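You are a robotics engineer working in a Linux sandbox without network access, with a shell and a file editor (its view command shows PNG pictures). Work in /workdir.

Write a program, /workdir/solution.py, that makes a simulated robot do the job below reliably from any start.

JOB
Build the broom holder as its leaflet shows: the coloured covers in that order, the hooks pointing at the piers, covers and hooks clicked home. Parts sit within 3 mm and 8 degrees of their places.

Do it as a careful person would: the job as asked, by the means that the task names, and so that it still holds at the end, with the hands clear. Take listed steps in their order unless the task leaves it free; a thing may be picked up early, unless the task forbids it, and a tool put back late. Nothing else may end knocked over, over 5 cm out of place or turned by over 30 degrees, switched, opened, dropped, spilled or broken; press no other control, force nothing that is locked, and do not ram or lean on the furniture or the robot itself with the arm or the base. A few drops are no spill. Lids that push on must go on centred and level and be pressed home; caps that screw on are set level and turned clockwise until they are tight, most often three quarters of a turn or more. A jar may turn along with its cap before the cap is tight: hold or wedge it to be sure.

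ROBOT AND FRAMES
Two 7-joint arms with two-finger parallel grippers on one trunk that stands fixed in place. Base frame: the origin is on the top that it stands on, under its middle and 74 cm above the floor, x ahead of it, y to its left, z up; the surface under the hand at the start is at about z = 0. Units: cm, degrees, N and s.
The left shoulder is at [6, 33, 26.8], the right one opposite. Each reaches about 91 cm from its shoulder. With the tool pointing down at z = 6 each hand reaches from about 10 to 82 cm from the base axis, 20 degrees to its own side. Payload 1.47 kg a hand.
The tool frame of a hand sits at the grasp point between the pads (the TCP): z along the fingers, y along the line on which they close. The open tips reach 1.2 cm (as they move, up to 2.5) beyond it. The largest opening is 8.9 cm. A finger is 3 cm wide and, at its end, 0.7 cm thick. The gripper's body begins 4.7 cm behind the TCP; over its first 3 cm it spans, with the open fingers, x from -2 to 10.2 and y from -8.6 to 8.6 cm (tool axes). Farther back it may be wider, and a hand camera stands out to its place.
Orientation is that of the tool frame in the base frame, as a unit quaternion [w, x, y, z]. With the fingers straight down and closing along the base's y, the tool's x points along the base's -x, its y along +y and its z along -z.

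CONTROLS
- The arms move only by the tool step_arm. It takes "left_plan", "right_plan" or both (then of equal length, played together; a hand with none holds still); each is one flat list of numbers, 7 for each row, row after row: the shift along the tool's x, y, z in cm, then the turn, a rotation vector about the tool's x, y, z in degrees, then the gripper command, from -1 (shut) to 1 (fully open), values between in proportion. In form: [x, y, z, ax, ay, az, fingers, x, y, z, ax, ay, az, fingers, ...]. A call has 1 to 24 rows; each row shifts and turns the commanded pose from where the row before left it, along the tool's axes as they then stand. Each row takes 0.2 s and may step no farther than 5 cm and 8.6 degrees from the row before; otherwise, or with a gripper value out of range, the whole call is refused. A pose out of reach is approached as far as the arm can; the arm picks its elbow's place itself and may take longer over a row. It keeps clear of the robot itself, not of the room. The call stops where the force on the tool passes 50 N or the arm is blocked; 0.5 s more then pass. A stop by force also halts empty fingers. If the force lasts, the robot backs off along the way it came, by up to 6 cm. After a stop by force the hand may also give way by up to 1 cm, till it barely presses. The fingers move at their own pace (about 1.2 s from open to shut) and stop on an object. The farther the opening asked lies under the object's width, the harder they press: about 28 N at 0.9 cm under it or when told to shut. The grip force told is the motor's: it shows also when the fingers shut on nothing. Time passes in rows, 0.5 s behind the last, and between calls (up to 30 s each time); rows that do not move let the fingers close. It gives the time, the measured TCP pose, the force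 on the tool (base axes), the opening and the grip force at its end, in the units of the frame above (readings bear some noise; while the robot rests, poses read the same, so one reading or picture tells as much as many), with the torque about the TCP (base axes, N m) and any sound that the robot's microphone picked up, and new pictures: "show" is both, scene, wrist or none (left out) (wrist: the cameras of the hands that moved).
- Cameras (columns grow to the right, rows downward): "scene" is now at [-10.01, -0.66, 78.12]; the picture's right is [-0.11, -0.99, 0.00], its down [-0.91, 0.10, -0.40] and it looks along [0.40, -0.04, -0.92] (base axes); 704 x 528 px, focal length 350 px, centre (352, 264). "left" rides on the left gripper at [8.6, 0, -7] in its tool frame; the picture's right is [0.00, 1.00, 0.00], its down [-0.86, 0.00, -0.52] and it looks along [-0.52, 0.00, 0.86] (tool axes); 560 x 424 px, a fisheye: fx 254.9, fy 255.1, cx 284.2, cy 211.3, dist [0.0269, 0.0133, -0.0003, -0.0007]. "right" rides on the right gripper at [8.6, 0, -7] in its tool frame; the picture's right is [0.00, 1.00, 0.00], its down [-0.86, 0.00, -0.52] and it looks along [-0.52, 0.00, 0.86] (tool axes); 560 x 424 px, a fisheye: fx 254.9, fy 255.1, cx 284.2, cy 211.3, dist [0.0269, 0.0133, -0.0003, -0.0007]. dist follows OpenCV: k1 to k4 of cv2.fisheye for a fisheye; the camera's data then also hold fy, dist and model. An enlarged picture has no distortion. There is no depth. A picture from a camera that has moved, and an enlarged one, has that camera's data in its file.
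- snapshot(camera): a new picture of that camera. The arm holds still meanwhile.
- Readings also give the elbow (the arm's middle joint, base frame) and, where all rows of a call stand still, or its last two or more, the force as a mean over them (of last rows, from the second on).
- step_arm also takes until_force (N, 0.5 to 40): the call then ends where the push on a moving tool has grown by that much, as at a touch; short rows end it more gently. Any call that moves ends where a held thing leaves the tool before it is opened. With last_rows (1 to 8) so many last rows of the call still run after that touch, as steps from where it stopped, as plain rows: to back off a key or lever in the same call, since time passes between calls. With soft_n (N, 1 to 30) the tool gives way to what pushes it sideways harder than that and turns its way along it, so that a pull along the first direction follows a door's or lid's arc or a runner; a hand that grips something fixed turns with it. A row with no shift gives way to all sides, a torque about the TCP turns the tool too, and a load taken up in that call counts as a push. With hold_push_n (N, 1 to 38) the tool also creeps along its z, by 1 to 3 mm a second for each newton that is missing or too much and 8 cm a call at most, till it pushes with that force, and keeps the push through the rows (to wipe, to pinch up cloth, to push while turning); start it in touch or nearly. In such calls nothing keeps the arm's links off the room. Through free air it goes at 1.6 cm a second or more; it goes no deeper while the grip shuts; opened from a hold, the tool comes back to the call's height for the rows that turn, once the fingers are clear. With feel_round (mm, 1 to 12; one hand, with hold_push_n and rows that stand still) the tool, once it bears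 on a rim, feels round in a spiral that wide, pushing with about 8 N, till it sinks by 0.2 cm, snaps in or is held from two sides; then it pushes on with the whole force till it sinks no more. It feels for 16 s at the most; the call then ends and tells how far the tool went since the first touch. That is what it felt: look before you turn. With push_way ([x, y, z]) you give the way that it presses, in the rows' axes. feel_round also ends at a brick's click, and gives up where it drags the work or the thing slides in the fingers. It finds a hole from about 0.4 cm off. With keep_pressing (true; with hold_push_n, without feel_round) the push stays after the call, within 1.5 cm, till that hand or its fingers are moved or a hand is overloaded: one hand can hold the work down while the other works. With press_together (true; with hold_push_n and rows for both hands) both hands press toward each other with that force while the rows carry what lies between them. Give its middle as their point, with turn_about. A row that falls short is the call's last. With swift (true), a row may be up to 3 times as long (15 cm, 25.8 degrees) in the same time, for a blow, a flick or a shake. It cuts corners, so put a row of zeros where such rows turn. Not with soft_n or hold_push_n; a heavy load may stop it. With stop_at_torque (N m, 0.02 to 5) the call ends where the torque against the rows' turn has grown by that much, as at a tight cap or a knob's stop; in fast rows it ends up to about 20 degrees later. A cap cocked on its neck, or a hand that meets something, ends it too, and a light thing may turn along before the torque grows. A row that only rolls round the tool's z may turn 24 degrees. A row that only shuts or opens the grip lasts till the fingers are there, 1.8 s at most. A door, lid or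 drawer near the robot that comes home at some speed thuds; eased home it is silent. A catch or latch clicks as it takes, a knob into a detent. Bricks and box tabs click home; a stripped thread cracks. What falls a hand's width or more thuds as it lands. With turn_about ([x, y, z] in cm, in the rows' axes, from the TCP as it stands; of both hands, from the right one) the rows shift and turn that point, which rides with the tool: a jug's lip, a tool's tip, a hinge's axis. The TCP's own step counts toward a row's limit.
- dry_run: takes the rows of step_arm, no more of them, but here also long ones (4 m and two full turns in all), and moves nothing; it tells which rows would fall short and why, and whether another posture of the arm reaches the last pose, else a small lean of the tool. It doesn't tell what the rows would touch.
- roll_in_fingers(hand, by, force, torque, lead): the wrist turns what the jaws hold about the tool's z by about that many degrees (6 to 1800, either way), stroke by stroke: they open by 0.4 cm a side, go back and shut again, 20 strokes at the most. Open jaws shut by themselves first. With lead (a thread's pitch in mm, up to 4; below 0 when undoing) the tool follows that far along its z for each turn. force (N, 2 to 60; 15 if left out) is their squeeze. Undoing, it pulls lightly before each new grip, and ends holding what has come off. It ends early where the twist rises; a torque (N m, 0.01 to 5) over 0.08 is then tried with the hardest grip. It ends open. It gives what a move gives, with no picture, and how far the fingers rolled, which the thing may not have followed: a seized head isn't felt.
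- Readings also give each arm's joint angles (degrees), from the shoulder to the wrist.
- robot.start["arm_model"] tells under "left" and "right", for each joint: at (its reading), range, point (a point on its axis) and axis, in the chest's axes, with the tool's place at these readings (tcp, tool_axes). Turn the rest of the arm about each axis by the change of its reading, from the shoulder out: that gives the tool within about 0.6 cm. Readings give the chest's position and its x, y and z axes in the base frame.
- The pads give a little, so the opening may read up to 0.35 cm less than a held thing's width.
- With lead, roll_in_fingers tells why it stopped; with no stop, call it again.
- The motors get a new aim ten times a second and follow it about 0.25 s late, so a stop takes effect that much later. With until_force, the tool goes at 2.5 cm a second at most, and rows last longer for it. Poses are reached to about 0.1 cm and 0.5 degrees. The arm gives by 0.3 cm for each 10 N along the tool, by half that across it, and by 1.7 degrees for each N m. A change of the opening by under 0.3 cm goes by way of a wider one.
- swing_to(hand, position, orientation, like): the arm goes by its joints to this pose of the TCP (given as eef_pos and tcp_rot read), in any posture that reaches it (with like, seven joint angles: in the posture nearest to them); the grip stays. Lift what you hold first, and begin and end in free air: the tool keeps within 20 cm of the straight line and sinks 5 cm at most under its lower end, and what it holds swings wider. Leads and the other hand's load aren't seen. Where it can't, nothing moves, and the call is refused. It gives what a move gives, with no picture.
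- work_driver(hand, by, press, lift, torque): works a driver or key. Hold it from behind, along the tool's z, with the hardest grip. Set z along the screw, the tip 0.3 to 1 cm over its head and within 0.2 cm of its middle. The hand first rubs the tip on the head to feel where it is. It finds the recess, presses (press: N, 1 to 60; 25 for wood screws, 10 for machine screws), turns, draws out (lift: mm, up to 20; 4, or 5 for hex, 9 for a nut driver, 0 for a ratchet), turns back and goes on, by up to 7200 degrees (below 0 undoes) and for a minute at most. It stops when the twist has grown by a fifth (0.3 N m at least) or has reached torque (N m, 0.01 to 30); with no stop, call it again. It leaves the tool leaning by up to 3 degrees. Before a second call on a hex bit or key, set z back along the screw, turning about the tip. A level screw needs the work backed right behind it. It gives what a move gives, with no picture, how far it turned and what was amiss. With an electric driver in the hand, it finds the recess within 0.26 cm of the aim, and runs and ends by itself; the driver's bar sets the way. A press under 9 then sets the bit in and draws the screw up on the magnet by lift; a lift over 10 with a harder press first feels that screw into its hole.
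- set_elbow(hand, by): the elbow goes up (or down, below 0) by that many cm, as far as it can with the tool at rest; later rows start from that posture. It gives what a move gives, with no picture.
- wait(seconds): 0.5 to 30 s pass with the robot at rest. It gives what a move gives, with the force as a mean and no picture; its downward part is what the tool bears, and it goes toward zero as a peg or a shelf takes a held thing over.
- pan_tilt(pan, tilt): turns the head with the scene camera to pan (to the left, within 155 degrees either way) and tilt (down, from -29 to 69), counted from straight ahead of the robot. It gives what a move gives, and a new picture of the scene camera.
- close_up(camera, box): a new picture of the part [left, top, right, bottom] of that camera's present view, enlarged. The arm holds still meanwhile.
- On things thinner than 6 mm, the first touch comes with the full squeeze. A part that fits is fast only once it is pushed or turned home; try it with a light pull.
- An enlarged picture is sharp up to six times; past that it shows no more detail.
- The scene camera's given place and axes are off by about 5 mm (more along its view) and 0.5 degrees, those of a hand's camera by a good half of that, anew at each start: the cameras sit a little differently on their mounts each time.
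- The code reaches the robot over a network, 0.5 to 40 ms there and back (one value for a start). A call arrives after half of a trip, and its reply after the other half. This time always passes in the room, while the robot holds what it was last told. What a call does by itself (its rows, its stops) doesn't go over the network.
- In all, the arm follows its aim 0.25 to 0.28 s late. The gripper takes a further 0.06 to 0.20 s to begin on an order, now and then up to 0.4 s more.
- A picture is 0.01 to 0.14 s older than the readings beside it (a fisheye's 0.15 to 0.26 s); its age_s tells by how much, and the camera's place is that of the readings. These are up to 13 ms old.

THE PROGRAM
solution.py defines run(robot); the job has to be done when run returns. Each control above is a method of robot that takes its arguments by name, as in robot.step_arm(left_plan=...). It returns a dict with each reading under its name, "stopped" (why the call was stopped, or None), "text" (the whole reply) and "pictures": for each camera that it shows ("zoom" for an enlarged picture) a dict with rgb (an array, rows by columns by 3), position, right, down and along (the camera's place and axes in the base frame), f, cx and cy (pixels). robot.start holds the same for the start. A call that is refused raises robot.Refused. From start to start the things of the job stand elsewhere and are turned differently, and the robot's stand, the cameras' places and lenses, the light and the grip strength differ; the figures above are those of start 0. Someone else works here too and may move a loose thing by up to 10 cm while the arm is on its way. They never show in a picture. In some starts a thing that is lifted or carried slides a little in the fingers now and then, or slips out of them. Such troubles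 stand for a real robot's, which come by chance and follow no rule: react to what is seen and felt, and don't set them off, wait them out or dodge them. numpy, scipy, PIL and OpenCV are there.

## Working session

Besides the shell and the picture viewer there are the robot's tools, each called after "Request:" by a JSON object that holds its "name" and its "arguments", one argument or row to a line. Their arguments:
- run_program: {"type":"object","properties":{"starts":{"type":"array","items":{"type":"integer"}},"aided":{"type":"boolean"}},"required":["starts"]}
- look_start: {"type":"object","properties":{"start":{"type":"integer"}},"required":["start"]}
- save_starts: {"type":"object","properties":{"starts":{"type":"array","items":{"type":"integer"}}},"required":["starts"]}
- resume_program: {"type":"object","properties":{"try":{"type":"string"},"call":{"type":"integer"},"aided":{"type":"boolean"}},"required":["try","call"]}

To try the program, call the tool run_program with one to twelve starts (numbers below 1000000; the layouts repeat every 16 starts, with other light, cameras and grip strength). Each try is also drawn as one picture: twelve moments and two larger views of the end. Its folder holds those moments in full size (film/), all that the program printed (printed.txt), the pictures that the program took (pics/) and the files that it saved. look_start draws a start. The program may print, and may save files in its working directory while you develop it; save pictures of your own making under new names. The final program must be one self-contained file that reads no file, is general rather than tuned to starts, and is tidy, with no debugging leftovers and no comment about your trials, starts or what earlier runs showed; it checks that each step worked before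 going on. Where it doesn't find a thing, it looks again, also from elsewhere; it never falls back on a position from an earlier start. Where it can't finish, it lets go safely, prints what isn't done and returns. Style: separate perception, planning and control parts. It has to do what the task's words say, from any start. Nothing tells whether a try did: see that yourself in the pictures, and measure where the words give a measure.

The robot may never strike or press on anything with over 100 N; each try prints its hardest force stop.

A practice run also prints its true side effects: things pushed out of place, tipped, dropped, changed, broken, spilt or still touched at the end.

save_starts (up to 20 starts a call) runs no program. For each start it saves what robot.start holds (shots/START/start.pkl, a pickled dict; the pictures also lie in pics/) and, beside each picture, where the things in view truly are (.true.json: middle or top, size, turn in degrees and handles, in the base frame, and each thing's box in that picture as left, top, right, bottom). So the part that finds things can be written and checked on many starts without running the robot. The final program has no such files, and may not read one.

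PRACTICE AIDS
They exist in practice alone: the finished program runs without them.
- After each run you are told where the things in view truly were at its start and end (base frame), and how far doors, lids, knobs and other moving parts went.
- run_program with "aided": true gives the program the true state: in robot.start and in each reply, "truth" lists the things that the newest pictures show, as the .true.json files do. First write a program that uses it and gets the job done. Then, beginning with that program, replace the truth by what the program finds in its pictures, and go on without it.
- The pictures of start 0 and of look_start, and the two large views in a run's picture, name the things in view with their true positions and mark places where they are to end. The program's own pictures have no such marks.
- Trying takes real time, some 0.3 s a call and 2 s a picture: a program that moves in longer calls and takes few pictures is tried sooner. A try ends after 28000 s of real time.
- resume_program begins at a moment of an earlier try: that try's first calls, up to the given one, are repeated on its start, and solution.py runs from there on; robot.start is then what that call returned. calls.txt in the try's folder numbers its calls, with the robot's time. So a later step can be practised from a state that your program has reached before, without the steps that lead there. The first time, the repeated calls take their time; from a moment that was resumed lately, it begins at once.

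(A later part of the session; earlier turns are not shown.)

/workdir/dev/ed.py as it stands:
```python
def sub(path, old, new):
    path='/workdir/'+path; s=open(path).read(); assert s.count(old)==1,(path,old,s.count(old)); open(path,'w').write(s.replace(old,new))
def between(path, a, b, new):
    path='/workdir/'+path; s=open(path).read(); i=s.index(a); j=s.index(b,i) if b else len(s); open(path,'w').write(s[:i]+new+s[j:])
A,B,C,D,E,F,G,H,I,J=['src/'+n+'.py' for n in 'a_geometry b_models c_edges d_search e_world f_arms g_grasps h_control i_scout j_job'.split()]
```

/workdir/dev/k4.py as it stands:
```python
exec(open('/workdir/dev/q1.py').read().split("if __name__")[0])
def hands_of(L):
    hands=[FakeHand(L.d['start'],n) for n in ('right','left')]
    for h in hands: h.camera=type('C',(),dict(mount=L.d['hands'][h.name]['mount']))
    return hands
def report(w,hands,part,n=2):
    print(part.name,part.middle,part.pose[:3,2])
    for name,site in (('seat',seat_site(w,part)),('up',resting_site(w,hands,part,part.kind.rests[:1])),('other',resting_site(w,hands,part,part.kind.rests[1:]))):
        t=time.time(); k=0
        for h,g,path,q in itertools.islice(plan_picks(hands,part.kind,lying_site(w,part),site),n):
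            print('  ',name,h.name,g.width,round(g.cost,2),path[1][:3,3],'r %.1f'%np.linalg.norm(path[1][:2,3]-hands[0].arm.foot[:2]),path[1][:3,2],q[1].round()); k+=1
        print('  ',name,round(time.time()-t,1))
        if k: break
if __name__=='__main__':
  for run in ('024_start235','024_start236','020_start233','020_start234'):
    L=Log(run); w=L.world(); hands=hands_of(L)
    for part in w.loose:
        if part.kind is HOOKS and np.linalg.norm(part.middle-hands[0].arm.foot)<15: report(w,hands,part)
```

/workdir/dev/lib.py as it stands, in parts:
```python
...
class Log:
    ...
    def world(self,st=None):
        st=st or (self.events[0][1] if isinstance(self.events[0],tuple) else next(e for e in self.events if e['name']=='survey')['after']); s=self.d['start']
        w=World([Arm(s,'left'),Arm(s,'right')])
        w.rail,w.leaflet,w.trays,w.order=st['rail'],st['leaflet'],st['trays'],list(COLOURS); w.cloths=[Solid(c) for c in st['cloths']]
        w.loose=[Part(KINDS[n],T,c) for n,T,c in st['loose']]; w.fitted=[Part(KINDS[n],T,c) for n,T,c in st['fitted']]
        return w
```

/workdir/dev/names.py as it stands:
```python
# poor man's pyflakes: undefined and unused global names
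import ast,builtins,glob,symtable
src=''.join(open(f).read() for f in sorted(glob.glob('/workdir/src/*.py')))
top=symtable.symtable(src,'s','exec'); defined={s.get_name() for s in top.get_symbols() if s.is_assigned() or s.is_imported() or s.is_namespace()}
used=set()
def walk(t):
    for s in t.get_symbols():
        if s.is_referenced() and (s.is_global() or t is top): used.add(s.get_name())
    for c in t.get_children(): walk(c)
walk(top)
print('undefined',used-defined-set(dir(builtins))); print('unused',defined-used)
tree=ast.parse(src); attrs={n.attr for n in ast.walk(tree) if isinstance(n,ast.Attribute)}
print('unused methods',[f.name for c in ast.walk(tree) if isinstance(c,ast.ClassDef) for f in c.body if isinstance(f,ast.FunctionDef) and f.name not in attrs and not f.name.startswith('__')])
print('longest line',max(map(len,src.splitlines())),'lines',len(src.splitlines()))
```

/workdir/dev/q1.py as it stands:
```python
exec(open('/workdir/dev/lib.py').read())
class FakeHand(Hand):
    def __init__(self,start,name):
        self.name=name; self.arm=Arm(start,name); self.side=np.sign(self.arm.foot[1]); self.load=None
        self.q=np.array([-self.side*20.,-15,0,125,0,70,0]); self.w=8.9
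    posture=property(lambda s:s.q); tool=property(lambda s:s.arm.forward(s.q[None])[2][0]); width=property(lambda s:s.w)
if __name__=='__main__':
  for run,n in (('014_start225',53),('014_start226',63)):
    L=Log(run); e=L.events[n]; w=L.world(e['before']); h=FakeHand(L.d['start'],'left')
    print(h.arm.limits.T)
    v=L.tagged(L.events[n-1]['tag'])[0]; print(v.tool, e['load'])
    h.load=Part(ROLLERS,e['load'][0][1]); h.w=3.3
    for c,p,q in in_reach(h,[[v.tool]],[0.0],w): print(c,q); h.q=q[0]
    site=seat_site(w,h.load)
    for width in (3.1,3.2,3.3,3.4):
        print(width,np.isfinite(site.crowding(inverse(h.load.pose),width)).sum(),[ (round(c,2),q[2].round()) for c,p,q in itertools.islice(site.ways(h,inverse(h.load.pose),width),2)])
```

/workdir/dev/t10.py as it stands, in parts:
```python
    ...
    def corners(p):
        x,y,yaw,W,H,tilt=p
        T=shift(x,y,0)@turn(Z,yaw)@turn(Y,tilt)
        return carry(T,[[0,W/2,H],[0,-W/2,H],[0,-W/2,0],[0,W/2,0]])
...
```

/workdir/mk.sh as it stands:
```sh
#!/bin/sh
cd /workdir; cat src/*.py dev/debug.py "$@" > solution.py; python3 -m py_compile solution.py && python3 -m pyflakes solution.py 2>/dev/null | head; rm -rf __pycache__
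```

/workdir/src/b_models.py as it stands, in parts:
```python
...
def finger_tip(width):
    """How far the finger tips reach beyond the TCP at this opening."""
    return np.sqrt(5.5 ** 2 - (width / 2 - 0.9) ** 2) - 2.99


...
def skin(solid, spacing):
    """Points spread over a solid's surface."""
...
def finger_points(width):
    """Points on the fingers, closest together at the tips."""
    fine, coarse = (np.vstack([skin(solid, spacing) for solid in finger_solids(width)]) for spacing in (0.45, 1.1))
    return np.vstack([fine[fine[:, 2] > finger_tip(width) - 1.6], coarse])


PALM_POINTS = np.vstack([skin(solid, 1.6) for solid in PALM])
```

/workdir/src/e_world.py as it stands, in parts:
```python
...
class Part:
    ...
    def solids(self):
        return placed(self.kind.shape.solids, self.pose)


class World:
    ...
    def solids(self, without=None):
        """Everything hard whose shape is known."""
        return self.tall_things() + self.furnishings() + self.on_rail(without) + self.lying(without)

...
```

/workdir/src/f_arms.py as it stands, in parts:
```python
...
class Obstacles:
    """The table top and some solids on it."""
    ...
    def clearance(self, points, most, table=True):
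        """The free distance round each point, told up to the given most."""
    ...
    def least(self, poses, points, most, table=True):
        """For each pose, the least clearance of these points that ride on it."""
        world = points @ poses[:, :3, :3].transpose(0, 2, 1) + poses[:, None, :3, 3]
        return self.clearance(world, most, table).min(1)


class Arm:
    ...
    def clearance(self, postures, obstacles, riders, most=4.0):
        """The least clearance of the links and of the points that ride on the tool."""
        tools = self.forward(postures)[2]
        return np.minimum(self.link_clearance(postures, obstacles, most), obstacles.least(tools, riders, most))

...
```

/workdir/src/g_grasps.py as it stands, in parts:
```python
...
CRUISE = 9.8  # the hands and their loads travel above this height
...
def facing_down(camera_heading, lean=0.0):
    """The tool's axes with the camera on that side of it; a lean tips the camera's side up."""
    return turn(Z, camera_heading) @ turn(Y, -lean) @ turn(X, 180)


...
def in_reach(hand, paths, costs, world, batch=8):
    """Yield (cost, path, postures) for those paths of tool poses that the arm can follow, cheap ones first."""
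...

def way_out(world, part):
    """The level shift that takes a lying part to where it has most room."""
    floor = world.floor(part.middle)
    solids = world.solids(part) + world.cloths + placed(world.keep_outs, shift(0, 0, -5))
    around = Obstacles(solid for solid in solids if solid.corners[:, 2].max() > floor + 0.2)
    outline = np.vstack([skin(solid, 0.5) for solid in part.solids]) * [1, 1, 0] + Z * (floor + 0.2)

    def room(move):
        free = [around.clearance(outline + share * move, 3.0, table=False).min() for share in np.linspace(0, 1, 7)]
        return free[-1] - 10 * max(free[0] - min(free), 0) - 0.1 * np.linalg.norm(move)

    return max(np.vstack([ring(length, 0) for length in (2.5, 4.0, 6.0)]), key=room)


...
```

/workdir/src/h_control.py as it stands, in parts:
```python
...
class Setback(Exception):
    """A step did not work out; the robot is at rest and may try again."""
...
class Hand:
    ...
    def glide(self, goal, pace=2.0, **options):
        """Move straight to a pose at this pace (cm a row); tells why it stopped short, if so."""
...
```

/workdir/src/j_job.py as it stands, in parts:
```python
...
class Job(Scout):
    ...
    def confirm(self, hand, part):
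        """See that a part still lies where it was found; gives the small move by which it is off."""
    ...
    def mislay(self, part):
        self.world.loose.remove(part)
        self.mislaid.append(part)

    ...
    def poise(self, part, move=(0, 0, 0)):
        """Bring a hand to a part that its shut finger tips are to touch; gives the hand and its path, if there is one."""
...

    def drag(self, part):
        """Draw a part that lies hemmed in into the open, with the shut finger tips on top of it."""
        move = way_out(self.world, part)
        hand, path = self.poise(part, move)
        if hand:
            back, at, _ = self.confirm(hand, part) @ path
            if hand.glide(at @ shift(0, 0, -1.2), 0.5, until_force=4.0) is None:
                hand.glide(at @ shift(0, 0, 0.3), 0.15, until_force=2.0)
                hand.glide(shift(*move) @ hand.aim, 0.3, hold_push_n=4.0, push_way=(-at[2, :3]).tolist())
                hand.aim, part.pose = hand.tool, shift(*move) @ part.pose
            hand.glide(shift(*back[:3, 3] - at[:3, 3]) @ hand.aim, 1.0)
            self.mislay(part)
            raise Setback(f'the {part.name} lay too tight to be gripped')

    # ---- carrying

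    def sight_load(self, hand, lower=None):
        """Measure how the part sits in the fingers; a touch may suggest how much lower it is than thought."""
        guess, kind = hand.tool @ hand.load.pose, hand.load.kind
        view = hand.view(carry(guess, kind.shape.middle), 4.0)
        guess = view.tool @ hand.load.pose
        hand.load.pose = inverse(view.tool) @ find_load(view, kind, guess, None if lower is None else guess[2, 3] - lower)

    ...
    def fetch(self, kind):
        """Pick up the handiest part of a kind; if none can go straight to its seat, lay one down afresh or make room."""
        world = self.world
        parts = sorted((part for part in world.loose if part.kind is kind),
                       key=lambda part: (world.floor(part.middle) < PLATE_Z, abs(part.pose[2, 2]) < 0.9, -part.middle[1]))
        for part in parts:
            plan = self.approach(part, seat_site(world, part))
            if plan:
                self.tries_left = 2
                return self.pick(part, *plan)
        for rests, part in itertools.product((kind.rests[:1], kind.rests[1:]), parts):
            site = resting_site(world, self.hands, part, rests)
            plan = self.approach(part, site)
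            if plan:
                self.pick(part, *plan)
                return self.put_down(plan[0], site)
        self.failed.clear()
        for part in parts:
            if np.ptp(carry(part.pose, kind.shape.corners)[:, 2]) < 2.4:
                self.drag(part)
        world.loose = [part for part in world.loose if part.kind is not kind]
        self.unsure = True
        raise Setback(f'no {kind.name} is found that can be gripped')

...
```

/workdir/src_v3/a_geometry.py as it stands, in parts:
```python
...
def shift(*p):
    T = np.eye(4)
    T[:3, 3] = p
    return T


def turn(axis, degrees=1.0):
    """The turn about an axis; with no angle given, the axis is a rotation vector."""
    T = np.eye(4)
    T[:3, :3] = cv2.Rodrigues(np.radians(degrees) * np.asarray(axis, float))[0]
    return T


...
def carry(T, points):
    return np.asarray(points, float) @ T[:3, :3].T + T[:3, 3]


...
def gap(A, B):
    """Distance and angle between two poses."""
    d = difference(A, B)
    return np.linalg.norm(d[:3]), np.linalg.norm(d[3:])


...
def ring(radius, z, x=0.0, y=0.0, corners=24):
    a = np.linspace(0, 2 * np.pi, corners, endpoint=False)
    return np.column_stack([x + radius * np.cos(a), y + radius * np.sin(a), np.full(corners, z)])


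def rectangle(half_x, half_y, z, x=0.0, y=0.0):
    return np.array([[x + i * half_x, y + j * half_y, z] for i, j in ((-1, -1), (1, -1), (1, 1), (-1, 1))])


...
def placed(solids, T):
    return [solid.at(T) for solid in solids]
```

```bash
cd /workdir; cat > dev/k6.py <<'E'
exec(open('/workdir/dev/k4.py').read().split("\nif __name__")[0])
L=Log('024_start235'); w=L.world(next(e for e in L.events if e['tag']=='fetch191')['before']); hands=hands_of(L); part=w.loose[0]
points=np.vstack([skin(s,0.3) for s in part.solids]); around=Obstacles(w.solids(part)+w.keep_outs); body=np.vstack([finger_points(0.0),PALM_POINTS])
for spot in (part.middle,carry(part.pose,(0,0,2.25)),carry(part.pose,(0,0,1.3)),carry(part.pose,(0,0,0.6))):
    top=np.append(spot[:2],points[np.linalg.norm(points[:,:2]-spot[:2],axis=1)<0.5,2].max()); res=[]
    for side,lean,camera in itertools.product(range(0,360,30),(15,30,45,55,65),(0,90,180,270)):
        axes=turn(Z,side)@turn(Y,lean)@facing_down(camera); tips=carry(axes,rectangle(1.5,0.7,finger_tip(0)))
        at=shift(*top-tips[tips[:,2]<tips[:,2].min()+0.01].mean(0))@axes
        res.append((round(around.least((shift(0,0,0.15)@at)[None],body,1.0)[0],2),side,lean,camera))
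    print(top,sorted(res)[::-1][:6])
# model against the probe
for tilt,h,z in ((50,0,2),(50,0,3),(50,0,4),(50,0,6),(50,90,2),(50,90,3),(50,90,4),(50,90,6),(20,0,3),(20,0,4),(20,0,5),(30,0,3),(30,0,5),(10,0,3),(0,0,3)):
    rs=np.arange(6,16,0.05); T=np.array([shift(6+r,-33,z)@turn(Y,tilt)@facing_down(h) for r in rs])
    print(tilt,h,z,rs[(Obstacles(w.keep_outs).least(T,body,1,False)<0).nonzero()[0].max()+1].round(1),end=' | ')
E
timeout 560 python3 dev/k6.py
```

```text
[ 15.008 -32.204   1.557] [(np.float64(-0.09), 0, 55, 270), (np.float64(-0.09), 0, 55, 90), (np.float64(-0.11), 30, 65, 270), (np.float64(-0.11), 30, 65, 90), (np.float64(-0.12), 30, 55, 270), (np.float64(-0.12), 30, 55, 90)]
[ 15.038 -32.29    1.557] [(np.float64(-0.09), 0, 55, 270), (np.float64(-0.09), 0, 55, 90), (np.float64(-0.1), 30, 55, 270), (np.float64(-0.1), 30, 55, 90), (np.float64(-0.11), 30, 65, 270), (np.float64(-0.11), 30, 65, 90)]
[ 15.335 -33.156   1.49 ] [(np.float64(0.08), 30, 55, 270), (np.float64(0.08), 30, 55, 90), (np.float64(0.04), 0, 45, 90), (np.float64(0.03), 0, 45, 270), (np.float64(-0.04), 30, 65, 270), (np.float64(-0.04), 30, 65, 90)]
[ 15.554 -33.793   1.402] [(np.float64(0.25), 0, 45, 270), (np.float64(0.25), 0, 45, 90), (np.float64(0.05), 330, 45, 270), (np.float64(0.05), 330, 45, 90), (np.float64(-0.0), 300, 55, 270), (np.float64(-0.0), 300, 55, 90)]
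50 0 2 8.9 | 50 0 3 10.4 | 50 0 4 11.4 | 50 0 6 11.4 | 50 90 2 9.0 | 50 90 3 10.2 | 50 90 4 10.5 | 50 90 6 10.9 | 20 0 3 11.0 | 20 0 4 11.0 | 20 0 5 11.0 | 30 0 3 10.0 | 30 0 5 11.1 | 10 0 3 12.6 | 0 0 3 14.2 | 
```

```bash
cd /workdir; python3 - <<'E'
exec(open('/workdir/dev/ed.py').read())
between(G,"def way_out(",None,'''def ways_out(world, part):
    """Level shifts that take a lying part to where it has more room, the best first."""
    floor = world.floor(part.middle)
    solids = world.solids(part) + world.cloths + placed(world.keep_outs, shift(0, 0, -5))
    around = Obstacles(solid for solid in solids if solid.corners[:, 2].max() > floor + 0.2)
    outline = np.vstack([skin(solid, 0.5) for solid in part.solids]) * [1, 1, 0] + Z * (floor + 0.2)
    lengths, found = np.arange(0, 8.1, 0.5), []
    for way in ring(1.0, 0):
        free = around.clearance(outline + lengths[:, None, None] * way, 3.0, table=False).min(1)
        gain = np.where((np.minimum.accumulate(free) > free[0] - 0.1) & (lengths > 2), free - free[0] - 0.1 * lengths, 0)
        found.append((gain.max(), lengths[gain.argmax()] * way))
    return [move for gain, move in sorted(found, key=lambda item: -item[0]) if gain > 0.2]


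def touching_ways(world, hand, part, move):
    """Yield (cost, path, postures) for setting the shut finger tips on top of a part, and moving them on from there.

    They touch it in its middle, or else at the end that leads.
    """
    points = np.vstack([skin(solid, 0.3) for solid in part.solids])
    middle = carry(part.pose, part.kind.shape.middle * Z)
    ahead = points[(points @ move).argmax()] - middle
    paths, costs = [], []
    for share in (0, 0.7) if np.any(move) else (0,):
        spot = (middle + share * ahead)[:2]
        aside = np.linalg.norm(points[:, :2] - spot, axis=1)
        top = np.append(spot, points[aside < aside.min() + 0.4, 2].max())
        for side, lean, camera in itertools.product(range(0, 360, 30), (0, 15, 30, 45, 55), (0, 90, 180, 270)):
            axes = turn(Z, side) @ turn(Y, lean) @ facing_down(camera)
            tips = carry(axes, rectangle(1.5, 0.7, finger_tip(0)))
            at = shift(*top - tips[tips[:, 2] < tips[:, 2].min() + 0.01].mean(0)) @ axes
            paths.append([at @ shift(0, 0, (CRUISE + 1 - top[2]) / at[2, 2]), at, shift(*move) @ at])
            costs.append(share + 0.03 * lean + 0.004 * gap(at, hand.tool)[1] if lean or not camera else np.inf)
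    paths, around = np.array(paths), Obstacles(world.solids(part) + world.keep_outs)
    body = np.vstack([finger_points(0.0), PALM_POINTS])
    free = np.min([around.least(shift(0, 0, 0.15) @ paths[:, k], body, 0.5) for k in range(3)], 0)
    yield from in_reach(hand, paths, np.where(free > 0, costs - 2 * free, np.inf), world)
''')
between(J,"    def drag(","    # ---- carrying",'''    def drag(self, part, move):
        """Draw a part that lies hemmed in into the open, if the shut finger tips can get on top of it."""
        hand, path = self.poise(part, move)
        if hand:
            back, at, _ = self.confirm(hand, part) @ path
            if hand.glide(at @ shift(0, 0, -1.2), 0.5, until_force=4.0) is None:
                hand.glide(at @ shift(0, 0, 0.3), 0.15, until_force=2.0)
                hand.glide(shift(*move) @ hand.aim, 0.35, hold_push_n=4.0, push_way=(-at[2, :3]).tolist())
                hand.aim, part.pose = hand.tool, shift(*move) @ part.pose
            hand.glide(shift(*back[:3, 3] - at[:3, 3]) @ hand.aim, 1.0)
            self.mislay(part)
            raise Setback(f'the {part.name} lay too tight to be gripped')

''')
sub(J,"""        for part in parts:
            if np.ptp(carry(part.pose, kind.shape.corners)[:, 2]) < 2.4:
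                self.drag(part)
""","""        for part in parts:
            for move in ways_out(world, part) if np.ptp(carry(part.pose, kind.shape.corners)[:, 2]) < 2.4 else ():
                self.drag(part, move)
""")
E
python3 dev/names.py; cat > dev/k5.py <<'E'
exec(open('/workdir/dev/k4.py').read().split("\nif __name__")[0])
L=Log('024_start235'); w=L.world(next(e for e in L.events if e['tag']=='fetch191')['before']); hands=hands_of(L); part=w.loose[0]; good=[]
for move in ways_out(w,part):
  print(move)
  for h in hands:
    for c,p,q in itertools.islice(touching_ways(w,h,part,move),2): good.append(move); print('  ',h.name,round(c,2),p[1][:3,3],'r %.1f'%np.linalg.norm(p[1][:2,3]-hands[0].arm.foot[:2]),p[1][:3,2],p[1][:3,0],q[1].round())
if good: part.pose=shift(*good[0])@part.pose; report(w,hands,part)
L=Log('020_start233'); w=L.world(); p=next(p for p in w.loose if p.colour=='yellow'); move=ways_out(w,p); print(move)
c,p,q=next(touching_ways(w,hands[0],p,move[0])); print(c,p[:,:3,3],p[1][:3,2])
E
timeout 560 python3 dev/k5.py
```

```text
undefined set()
unused {'run', 'SOCKET_Y', 'PIER_Y'}
unused methods []
longest line 133 lines 2318
[0.  7.5 0. ]
[1.035 3.864 0.   ]
   right 3.04 [ 16.231 -29.741   3.953] r 10.7 [-0.709 -0.41  -0.574] [ 0.5   -0.866  0.   ] [ 26.   8.  -1. 156.  -4.  71.  89.]
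   right 3.1 [ 16.231 -29.741   3.953] r 10.7 [-0.709 -0.41  -0.574] [-0.5    0.866 -0.   ] [ 26.   8.  -1. 156.  -4.  71. -91.]
   left 3.34 [ 16.231 -29.741   3.953] r 10.7 [-0.709 -0.41  -0.574] [ 0.5   -0.866  0.   ] [ 57.  49.  11.  91.  61.  56. -38.]
   left 3.65 [ 16.231 -29.741   3.953] r 10.7 [-0.709 -0.41  -0.574] [-0.5    0.866 -0.   ] [ 56.  49.  13.  91.  60.  55. 142.]
[1.25  2.165 0.   ]
   right 3.03 [ 16.231 -29.741   3.953] r 10.7 [-0.709 -0.41  -0.574] [ 0.5   -0.866  0.   ] [ 26.   8.  -0. 156.  -4.  71.  89.]
   right 3.1 [ 16.231 -29.741   3.953] r 10.7 [-0.709 -0.41  -0.574] [-0.5    0.866 -0.   ] [ 26.   8.  -1. 156.  -4.  71. -91.]
   left 3.34 [ 16.231 -29.741   3.953] r 10.7 [-0.709 -0.41  -0.574] [ 0.5   -0.866  0.   ] [ 57.  49.  11.  91.  61.  56. -38.]
   left 3.65 [ 16.231 -29.741   3.953] r 10.7 [-0.709 -0.41  -0.574] [-0.5    0.866 -0.   ] [ 56.  49.  13.  91.  60.  55. 142.]
[ 1.768 -1.768  0.   ]
   right 1.81 [ 17.04  -33.706   3.619] r 11.1 [-0.707 -0.    -0.707] [ 0.  1. -0.] [ -2.  -1.   1. 162.  -1.  64. -91.]
   right 1.93 [ 17.04  -33.706   3.619] r 11.1 [-0.707  0.    -0.707] [-0. -1.  0.] [ -3.  -1.   1. 162.  -1.  64.  89.]
   left 2.65 [ 16.876 -33.092   3.619] r 10.9 [-0.612 -0.354 -0.707] [ 0.5   -0.866  0.   ] [ 62.  52.   9.  82.  50.  52. -26.]
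   left 3.0 [ 16.876 -33.092   3.619] r 10.9 [-0.612 -0.354 -0.707] [-0.5    0.866 -0.   ] [ 62.  52.  10.  82.  49.  52. 154.]
[1.768 1.768 0.   ]
   right 3.02 [ 16.231 -29.741   3.953] r 10.7 [-0.709 -0.41  -0.574] [ 0.5   -0.866  0.   ] [ 25.   8.  -0. 156.  -4.  71.  89.]
   right 3.1 [ 16.231 -29.741   3.953] r 10.7 [-0.709 -0.41  -0.574] [-0.5    0.866 -0.   ] [ 25.   8.   0. 156.  -4.  71. -91.]
   left 3.34 [ 16.231 -29.741   3.953] r 10.7 [-0.709 -0.41  -0.574] [ 0.5   -0.866  0.   ] [ 57.  49.  11.  91.  61.  56. -38.]
   left 3.65 [ 16.231 -29.741   3.953] r 10.7 [-0.709 -0.41  -0.574] [-0.5    0.866 -0.   ] [ 56.  49.  13.  91.  60.  55. 142.]
[ 1.75  -3.031  0.   ]
   right 1.84 [ 17.04  -33.706   3.619] r 11.1 [-0.707 -0.    -0.707] [ 0.  1. -0.] [ -2.  -1.   1. 162.  -1.  64. -91.]
   right 1.95 [ 17.04  -33.706   3.619] r 11.1 [-0.707  0.    -0.707] [-0. -1.  0.] [ -3.  -1.   1. 162.  -1.  64.  89.]
   left 2.65 [ 16.876 -33.092   3.619] r 10.9 [-0.612 -0.354 -0.707] [ 0.5   -0.866  0.   ] [ 62.  52.   9.  82.  50.  52. -26.]
   left 3.01 [ 16.876 -33.092   3.619] r 10.9 [-0.612 -0.354 -0.707] [-0.5    0.866 -0.   ] [ 62.  52.  10.  82.  49.  52. 154.]
[ 1.553 -5.796  0.   ]
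[ 2.165 -1.25   0.   ]
   right 1.8 [ 17.04  -33.706   3.619] r 11.1 [-0.707 -0.    -0.707] [ 0.  1. -0.] [ -2.  -1.   1. 162.  -1.  64. -91.]
   right 1.93 [ 17.04  -33.706   3.619] r 11.1 [-0.707  0.    -0.707] [-0. -1.  0.] [ -3.  -1.   1. 162.  -1.  64.  89.]
   left 2.71 [ 16.876 -33.092   3.619] r 10.9 [-0.612 -0.354 -0.707] [ 0.5   -0.866  0.   ] [ 62.  52.   9.  82.  50.  52. -26.]
   left 3.06 [ 16.876 -33.092   3.619] r 10.9 [-0.612 -0.354 -0.707] [-0.5    0.866 -0.   ] [ 62.  52.  10.  82.  49.  52. 154.]
[2.165 1.25  0.   ]
   right 3.02 [ 16.231 -29.741   3.953] r 10.7 [-0.709 -0.41  -0.574] [ 0.5   -0.866  0.   ] [ 25.   8.  -0. 156.  -4.  71.  89.]
   right 3.1 [ 16.231 -29.741   3.953] r 10.7 [-0.709 -0.41  -0.574] [-0.5    0.866 -0.   ] [ 25.   8.   0. 156.  -4.  71. -91.]
   left 3.34 [ 16.231 -29.741   3.953] r 10.7 [-0.709 -0.41  -0.574] [ 0.5   -0.866  0.   ] [ 57.  49.  11.  91.  61.  56. -38.]
   left 3.65 [ 16.231 -29.741   3.953] r 10.7 [-0.709 -0.41  -0.574] [-0.5    0.866 -0.   ] [ 56.  49.  13.  91.  60.  55. 142.]
[ 2.415 -0.647  0.   ]
   right 1.67 [ 17.077 -33.575   3.708] r 11.1 [-0.707 -0.    -0.707] [ 0.  1. -0.] [ -2.  -2.   1. 162.  -1.  64. -90.]
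   right 1.79 [ 17.077 -33.575   3.708] r 11.1 [-0.707  0.    -0.707] [-0. -1.  0.] [ -2.  -2.   0. 162.  -1.  64.  90.]
   left 2.61 [ 16.912 -32.962   3.708] r 10.9 [-0.612 -0.354 -0.707] [ 0.5   -0.866  0.   ] [ 62.  51.   9.  82.  50.  52. -26.]
   left 2.96 [ 16.912 -32.962   3.708] r 10.9 [-0.612 -0.354 -0.707] [-0.5    0.866 -0.   ] [ 62.  51.  10.  82.  49.  52. 154.]
[2.415 0.647 0.   ]
   right 1.65 [ 17.073 -32.919   3.708] r 11.1 [-0.707 -0.    -0.707] [ 0.  1. -0.] [  1.  -2.  -1. 162.   0.  64. -90.]
   right 1.8 [ 17.073 -32.919   3.708] r 11.1 [-0.707  0.    -0.707] [-0. -1.  0.] [  0.  -2.  -0. 162.   0.  64.  90.]
   left 2.53 [ 16.909 -32.305   3.708] r 10.9 [-0.612 -0.354 -0.707] [ 0.5   -0.866  0.   ] [ 62.  50.   9.  84.  51.  52. -27.]
   left 2.88 [ 16.909 -32.305   3.708] r 10.9 [-0.612 -0.354 -0.707] [-0.5    0.866 -0.   ] [ 61.  50.  10.  84.  50.  51. 154.]
hook [ 16.043 -28.34    0.69 ] [-0.313  0.911  0.269]
   seat 4.7
   up 3.5
   other right 4.5 2.62 [ 16.703 -28.956   3.548] r 11.4 [-0.731 -0.05  -0.681] [  9.   1.   2. 160.   6.  65. 161.]
   other right 4.5 2.67 [ 16.346 -29.106   3.638] r 11.0 [-0.549  0.058 -0.834] [ -50.   41.   65.  149.  150.  -51. -157.]
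   other 9.3
[array([-2.828, -2.828,  0.   ]), array([-2.25 , -3.897,  0.   ]), array([-3.464, -2.   ,  0.   ]), array([-1.294, -4.83 ,  0.   ]), array([-4.83 , -1.294,  0.   ])]
-0.8183000099377296 [[ 43.408 -19.198  13.236]
 [ 43.408 -19.198   3.936]
 [ 40.579 -22.026   3.936]] [ 0. -0. -1.]
```

```bash
cd /workdir && ./mk.sh && python3 dev/names.py && wc -l src/*.py && ls && cat dev/sum.sh
```

```text
undefined set()
unused {'PIER_Y', 'SOCKET_Y', 'run'}
unused methods []
longest line 133 lines 2318
    13 src/0_head.py
   119 src/a_geometry.py
   156 src/b_models.py
   254 src/c_edges.py
   422 src/d_search.py
   155 src/e_world.py
   189 src/f_arms.py
   319 src/g_grasps.py
   200 src/h_control.py
   158 src/i_scout.py
   333 src/j_job.py
  2318 total
dev
mk.sh
mo.py
mont.py
pics
runs
shots
solution.py
src
src_v1
src_v2
src_v3
start0
tl.py
#!/bin/sh
# summary of the newest run of these starts
for s in "$@"; do d=$(ls -d /workdir/runs/*_start$s | tail -1); echo "== $d"; grep -h "SETBACK\|STOPPED\|WATCHDOG\|Traceback\|Error\|END\|survey.*->\|press#\|put_down#\|look_for#\|pop\|thud" $d/trace.txt | cut -c1-170 | head -${N:-25}
echo "  refused $(grep -c REFUSED $d/trace.txt) notravel $(grep -c 'no travel' $d/trace.txt) noglide $(grep -c 'cannot glide' $d/trace.txt) inspects $(grep -c inspect# $d/trace.txt) pushes $(grep -c push# $d/trace.txt)"; done
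```

```bash
cd /workdir && cat src/j_job.py
```

```text
# --------------------------------------------------------------------------
# Control 3: picking, fitting and checking, in the order of the leaflet
# --------------------------------------------------------------------------

class Job(Scout):
    """Builds the holder."""

    HOVER = 0.35  # how far above the first contact a guarded descent begins
    AIMS = np.vstack([np.zeros((2, 3)), ring(0.17, 0, corners=6)[[0, 3, 1, 4, 2, 5]]])  # the tries at a seat
    PATIENCE = 9000.0  # seconds on the robot's clock

    def __init__(self, robot):
        super().__init__(robot)
        self.failed = []  # the tool poses of the picks that have not worked
        self.mislaid = []  # parts to be looked for, near their last poses
        self.unsure = True  # whether the table has to be surveyed
        self.tries_left = 0  # to fit the part that is held, before it is put down
        self.presses = Counter()

    # ---- picking

    def approach(self, part, target):
        """Bring a hand to where it can see a part and take it with a grip that suits the target."""
        source = lying_site(self.world, part)
        plans = plan_picks(self.nearest_first(part.middle), part.kind, source, target)
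        fresh = (plan for plan in plans if not any((np.array(gap(plan[2][1], T)) < (0.6, 12)).all() for T in self.failed))
        for hand, grip, path, postures in itertools.islice(fresh, 12):
            hand.set_opening(source.opening(path[1], grip.width))
            if self.go(hand, path[0], postures[0]) and hand.can_glide(path[1:]):
                return hand, grip, path
        return None

    def confirm(self, hand, part):
        """See that a part still lies where it was found; gives the small move by which it is off."""
        view, others = hand.view(part.middle, 4.5), self.world.near(part.middle, 12, part)
        self.world.allow_for_cloth([view], part.middle, part.material)
        guess = slid([view], part.kind.shape, part.pose, 0.5, others)
        T, share = fit_shape([view], part.kind.shape, guess, level_doubt(0.3, 0.01, 3), (0.25, 0.12, 0.06), others)
        if share < 0.5:
            self.mislay(part)
            raise Setback(f'the {part.name} was not where it had been')
        move, part.pose = T @ inverse(part.pose), T
        return move

    def mislay(self, part):
        self.world.loose.remove(part)
        self.mislaid.append(part)

    def pick(self, part, hand, grip, path):
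        """Take the part from where the hand hovers, and lift it clear."""
        self.failed.append(path[1])
        back, at, lifted = self.confirm(hand, part) @ path
        if gap(back, hand.aim)[0] > 0.1:
            hand.swing(back)
        hand.glide(at, 0.5, until_force=6.0)
        reached, wide = gap(hand.tool, at)[0] < 0.45, hand.opening
        if reached:
            hand.set_opening(0)
        if not reached or abs(hand.width - grip.width) > 0.35:
            hand.set_opening(wide)
            hand.glide(back, 1.0)
            self.mislay(part)
            raise Setback(f'the {part.name} was not gripped')
        self.failed.pop()
        held = inverse(grip.pose)
        off = difference(inverse(hand.tool) @ at @ held, held) * [1, 0, 1, 0, 1, 0]
        self.world.loose.remove(part)
        hand.load, hand.held_width = Part(part.kind, nudge(held, off), part.colour), hand.width
        hand.glide(lifted, 0.5, until_force=25.0)

    def poise(self, part, move=(0, 0, 0)):
        """Bring a hand to a part that its shut finger tips are to touch; gives the hand and its path, if there is one."""
        for hand in self.nearest_first(part.middle):
            for _, path, postures in itertools.islice(touching_ways(self.world, hand, part, move), 4):
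                hand.set_opening(0)
                if self.go(hand, path[0], postures[0]) and hand.can_glide(path[1:]):
                    return hand, path
        return None, None

    def drag(self, part, move):
        """Draw a part that lies hemmed in into the open, if the shut finger tips can get on top of it."""
        hand, path = self.poise(part, move)
        if hand:
            back, at, _ = self.confirm(hand, part) @ path
            if hand.glide(at @ shift(0, 0, -1.2), 0.5, until_force=4.0) is None:
                hand.glide(at @ shift(0, 0, 0.3), 0.15, until_force=2.0)
                hand.glide(shift(*move) @ hand.aim, 0.35, hold_push_n=4.0, push_way=(-at[2, :3]).tolist())
                hand.aim, part.pose = hand.tool, shift(*move) @ part.pose
            hand.glide(shift(*back[:3, 3] - at[:3, 3]) @ hand.aim, 1.0)
            self.mislay(part)
            raise Setback(f'the {part.name} lay too tight to be gripped')

    # ---- carrying

    def sight_load(self, hand, lower=None):
        """Measure how the part sits in the fingers; a touch may suggest how much lower it is than thought."""
        guess, kind = hand.tool @ hand.load.pose, hand.load.kind
        view = hand.view(carry(guess, kind.shape.middle), 4.0)
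        guess = view.tool @ hand.load.pose
        hand.load.pose = inverse(view.tool) @ find_load(view, kind, guess, None if lower is None else guess[2, 3] - lower)

    def bring(self, hand, site, suits=lambda pose: True):
        """Carry the load to above the best of a site's poses, one that suits if there is any; gives that pose."""
        held = hand.load.pose
        for leeway in site.leeways:
            some, others = itertools.tee(itertools.islice(site.ways(hand, inverse(held), hand.width, leeway), 16))
            ways = itertools.chain((way for way in some if suits(way[1][1] @ held)), others)
            for _, (back, at, lifted), postures in itertools.islice(ways, 6):
                if self.go(hand, lifted, postures[2]) and hand.can_glide([at, back]):
                    return at @ held
        raise NoWay(f'there is no way to bring the {hand.load.name} to its place')

    def deliver(self, hand, site, **wishes):
        """Bring the load to a site and measure it there; plans anew if it has slid in the fingers."""
        for _ in range(3):
            held = hand.load.pose
            pose = self.bring(hand, site, **wishes)
            self.sight_load(hand)
            if alike(hand.load.kind, held, hand.load.pose, 0.3, 5):
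                break
        return pose

    def let_go(self, hand, site):
        """Open the fingers and draw them back along themselves."""
        opening = site.opening(hand.tool, hand.width)
        hand.load = None
        hand.set_opening(opening)
        tips = carry(hand.aim, finger_points(hand.width))[:, 2].min()
        hand.glide(hand.aim @ shift(0, 0, -max((CRUISE - tips) / -hand.aim[2, 2], 4.0)), 1.0)

    def put_down(self, hand, site):
        """Set the load down at a resting site."""
        part = hand.load
        pose = self.deliver(hand, site, suits=lambda T: leads_on(self.world, self.hands, Part(part.kind, T, part.colour)))
        goal = pose @ inverse(part.pose)
        hand.swing(shift(0, 0, 1.0) @ goal)
        hand.glide(shift(0, 0, -0.8) @ goal, 0.15, until_force=2.5)
        self.let_go(hand, site)
        self.mislaid.append(Part(part.kind, pose, part.colour))

    def set_down_here(self, hand):
        """Lower the load till it touches something, and let go."""
        part = hand.load
        hand.glide(shift(0, 0, -hand.aim[2, 3]) @ hand.aim, 0.4, until_force=2.5)
        hand.load = None
        hand.set_opening(hand.width + 1.5)
        self.mislaid.append(Part(part.kind, hand.tool @ part.pose, part.colour))
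        self.rise(hand)

    def get_rid(self, hand):
        """Put the load down somewhere, as well as the grip on it allows."""
        part = Part(hand.load.kind, hand.tool @ hand.load.pose)
        rests = (*part.kind.rests, (facing_down(0) @ hand.load.pose, 3.0))
        try:
            self.put_down(hand, resting_site(self.world, [hand], part, rests))
        except NoWay:
            self.set_down_here(hand)

    # ---- fitting

    def push(self, hand, goal, clicks, forces=(4.0, 7.0, 10.0)):
        """Lower the hand in ever firmer touches till it is at the goal or a part snaps; gives its height above the goal.

        The hand stays bearing lightly on a part that has snapped, so that it does not pull it out again.
        """
        before = self.link.clicks
        for force in forces:
            hand.glide(shift(0, 0, -0.5) @ goal, 0.2, until_force=force)
            above = hand.tool[2, 3] - goal[2, 3]
            if self.link.clicks > before:
                hand.glide(shift(0, 0, -0.15) @ hand.aim)
                return 0.0
            if above < 0.15 and not clicks:
                break
        return above

    def insert(self, hand):
        """Fit the load to one of its seats."""
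        world, part, kind = self.world, hand.load, hand.load.kind
        pose = self.deliver(hand, seat_site(world, part))
        held = part.pose
        for aside in self.AIMS:
            pose = self.sight_rail(hand) @ pose
            goal = shift(*aside) @ pose @ inverse(part.pose)
            hover = shift(0, 0, kind.entry + self.HOVER) @ goal
            if not hand.swing(hover):
                raise Setback(f'the {part.name} did not get to its seat')
            clicks = self.link.clicks
            above = self.push(hand, goal, kind.clicks)
            if abs(above - 0.05) < 0.42 and (self.link.clicks > clicks or not kind.clicks or aside.any()):
                break
            self.rise(hand, 0.5)
            self.sight_load(hand, above - kind.entry if above > 0.5 else None)
            if not alike(kind, held, part.pose, 0.8, 10):
                raise Setback(f'the {part.name} slid in the fingers')
        else:
            self.tries_left = 0
            raise Setback(f'the {part.name} did not go in')
        self.let_go(hand, seat_site(world, part))
        part.pose = min(world.seats_for(kind, part.colour), key=lambda seat: misfit(kind, world.rail @ seat, pose)[0])
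        world.fitted.append(part)
        self.check_fit(hand, part, [hand.view(carry(world.rail, part.middle), 4.5)])

    def sits_home(self, views, part):
        """Whether a fitted part is seen in its seat."""
        seat = self.world.rail @ part.pose
        others = self.world.near(seat[:3, 3], 14, part)
        T, share = fit_shape(views, part.kind.shape, seat, [0.1, 0.1, 0.3, 2, 2, 3], (0.3, 0.15, 0.08), others)
        return share > 0.45 and alike(part.kind, T, seat, 0.25, 6)

    def check_fit(self, hand, part, views):
        """See a part in its seat; if these views do not show it there, it has to be looked for."""
        if self.sits_home(views, part):
            return
        self.world.fitted.remove(part)
        self.mislaid.append(Part(part.kind, self.world.rail @ part.pose, part.colour))
        self.sight_rail(hand)
        raise Setback(f'the {part.name} is not seen in its seat')

    def press(self, part):
        """Press a fitted part down with the shut finger tips."""
        hand, path = self.poise(Part(part.kind, self.world.rail @ part.pose))
        if hand:
            back, at, _ = self.sight_rail(hand) @ path
            if hand.swing(shift(0, 0, 1.0) @ at):
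                self.push(hand, shift(0, 0, -0.1) @ at, True, (4.0, 8.0, 12.0))
            hand.glide(back)
        self.presses[part] += 1

    def unclicked(self):
        """The covers and hooks that may not have snapped home, the likeliest first."""
        parts = [part for part in self.world.fitted[::-1] if part.kind.clicks]
        return sorted(parts, key=self.presses.__getitem__) if self.link.clicks < len(parts) else []

    # ---- the order of the work

    def fetch(self, kind):
        """Pick up the handiest part of a kind; if none can go straight to its seat, lay one down afresh or make room."""
        world = self.world
        parts = sorted((part for part in world.loose if part.kind is kind),
                       key=lambda part: (world.floor(part.middle) < PLATE_Z, abs(part.pose[2, 2]) < 0.9, -part.middle[1]))
        for part in parts:
            plan = self.approach(part, seat_site(world, part))
            if plan:
                self.tries_left = 2
                return self.pick(part, *plan)
        for rests, part in itertools.product((kind.rests[:1], kind.rests[1:]), parts):
            site = resting_site(world, self.hands, part, rests)
            plan = self.approach(part, site)
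            if plan:
                self.pick(part, *plan)
                return self.put_down(plan[0], site)
        self.failed.clear()
        for part in parts:
            for move in ways_out(world, part) if np.ptp(carry(part.pose, kind.shape.corners)[:, 2]) < 2.4 else ():
                self.drag(part, move)
        world.loose = [part for part in world.loose if part.kind is not kind]
        self.unsure = True
        raise Setback(f'no {kind.name} is found that can be gripped')

    def look_for(self, part):
        """Look for a part round its last pose; if it is not there, the whole table has to be surveyed."""
        lacking = self.world.lacking(part.kind, part.colour)
        self.inspect(part.middle, part.material)
        self.unsure |= self.world.lacking(part.kind, part.colour) >= lacking > 0

    def check_all(self):
        """See all covers and hooks in their seats; they keep the rollers and axles in theirs."""
        hand = self.nearest_first(self.world.rail[:3, 3])[0]
        views = self.rail_views(hand)
        self.world.rail = align_rail(views, self.world.assembly(), self.world.rail, 0.8)[0]
        for part in [part for part in self.world.fitted if part.kind.clicks]:
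            self.check_fit(hand, part, views)

    def advance(self):
        """Do the next thing that the job needs; tells whether it is done."""
        world = self.world
        hand = next((hand for hand in self.hands if hand.load), None)
        kind = next((kind for kind in STEPS if world.seats_for(kind)), None)
        to_press = [part for part in self.unclicked() if self.presses[part] < 2]
        if hand and self.tries_left:
            self.tries_left -= 1
            self.insert(hand)
        elif hand:
            self.get_rid(hand)
        elif self.mislaid:
            self.look_for(self.mislaid.pop())
        elif self.unsure:
            self.survey()
            self.unsure = False
        elif to_press:
            self.press(to_press[0])
        elif kind:
            self.fetch(kind)
        else:
            self.check_all()
            return True
        return False

    def build(self):
        self.begin()
        setbacks = 0
        while setbacks < 40 and self.link.readings['t'] < self.PATIENCE:
            try:
                if self.advance():
                    return
            except (Setback, self.link.robot.Refused) as setback:
                print(f'Trying again: {setback}.')
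                setbacks += 1
                if isinstance(setback, Slip):
                    self.mislaid.append(setback.part)

    def finish(self):
        """Let go of everything, clear the hands away and tell what is not done."""
        for hand in self.hands:
            if hand.load:
                with contextlib.suppress(Setback):
                    self.get_rid(hand)
        for hand in list(self.busy):
            self.park(hand)
        for kind in STEPS:
            if self.world.seats_for(kind):
                print(f'Not done: {len(self.world.seats_for(kind))} of the {kind.name}s are not fitted.')
        if self.unclicked():
            print('Not done: not all covers and hooks were heard to click home.')


def run(robot):
    job = Job(robot)
    try:
        job.build()
    finally:
        job.finish()
```

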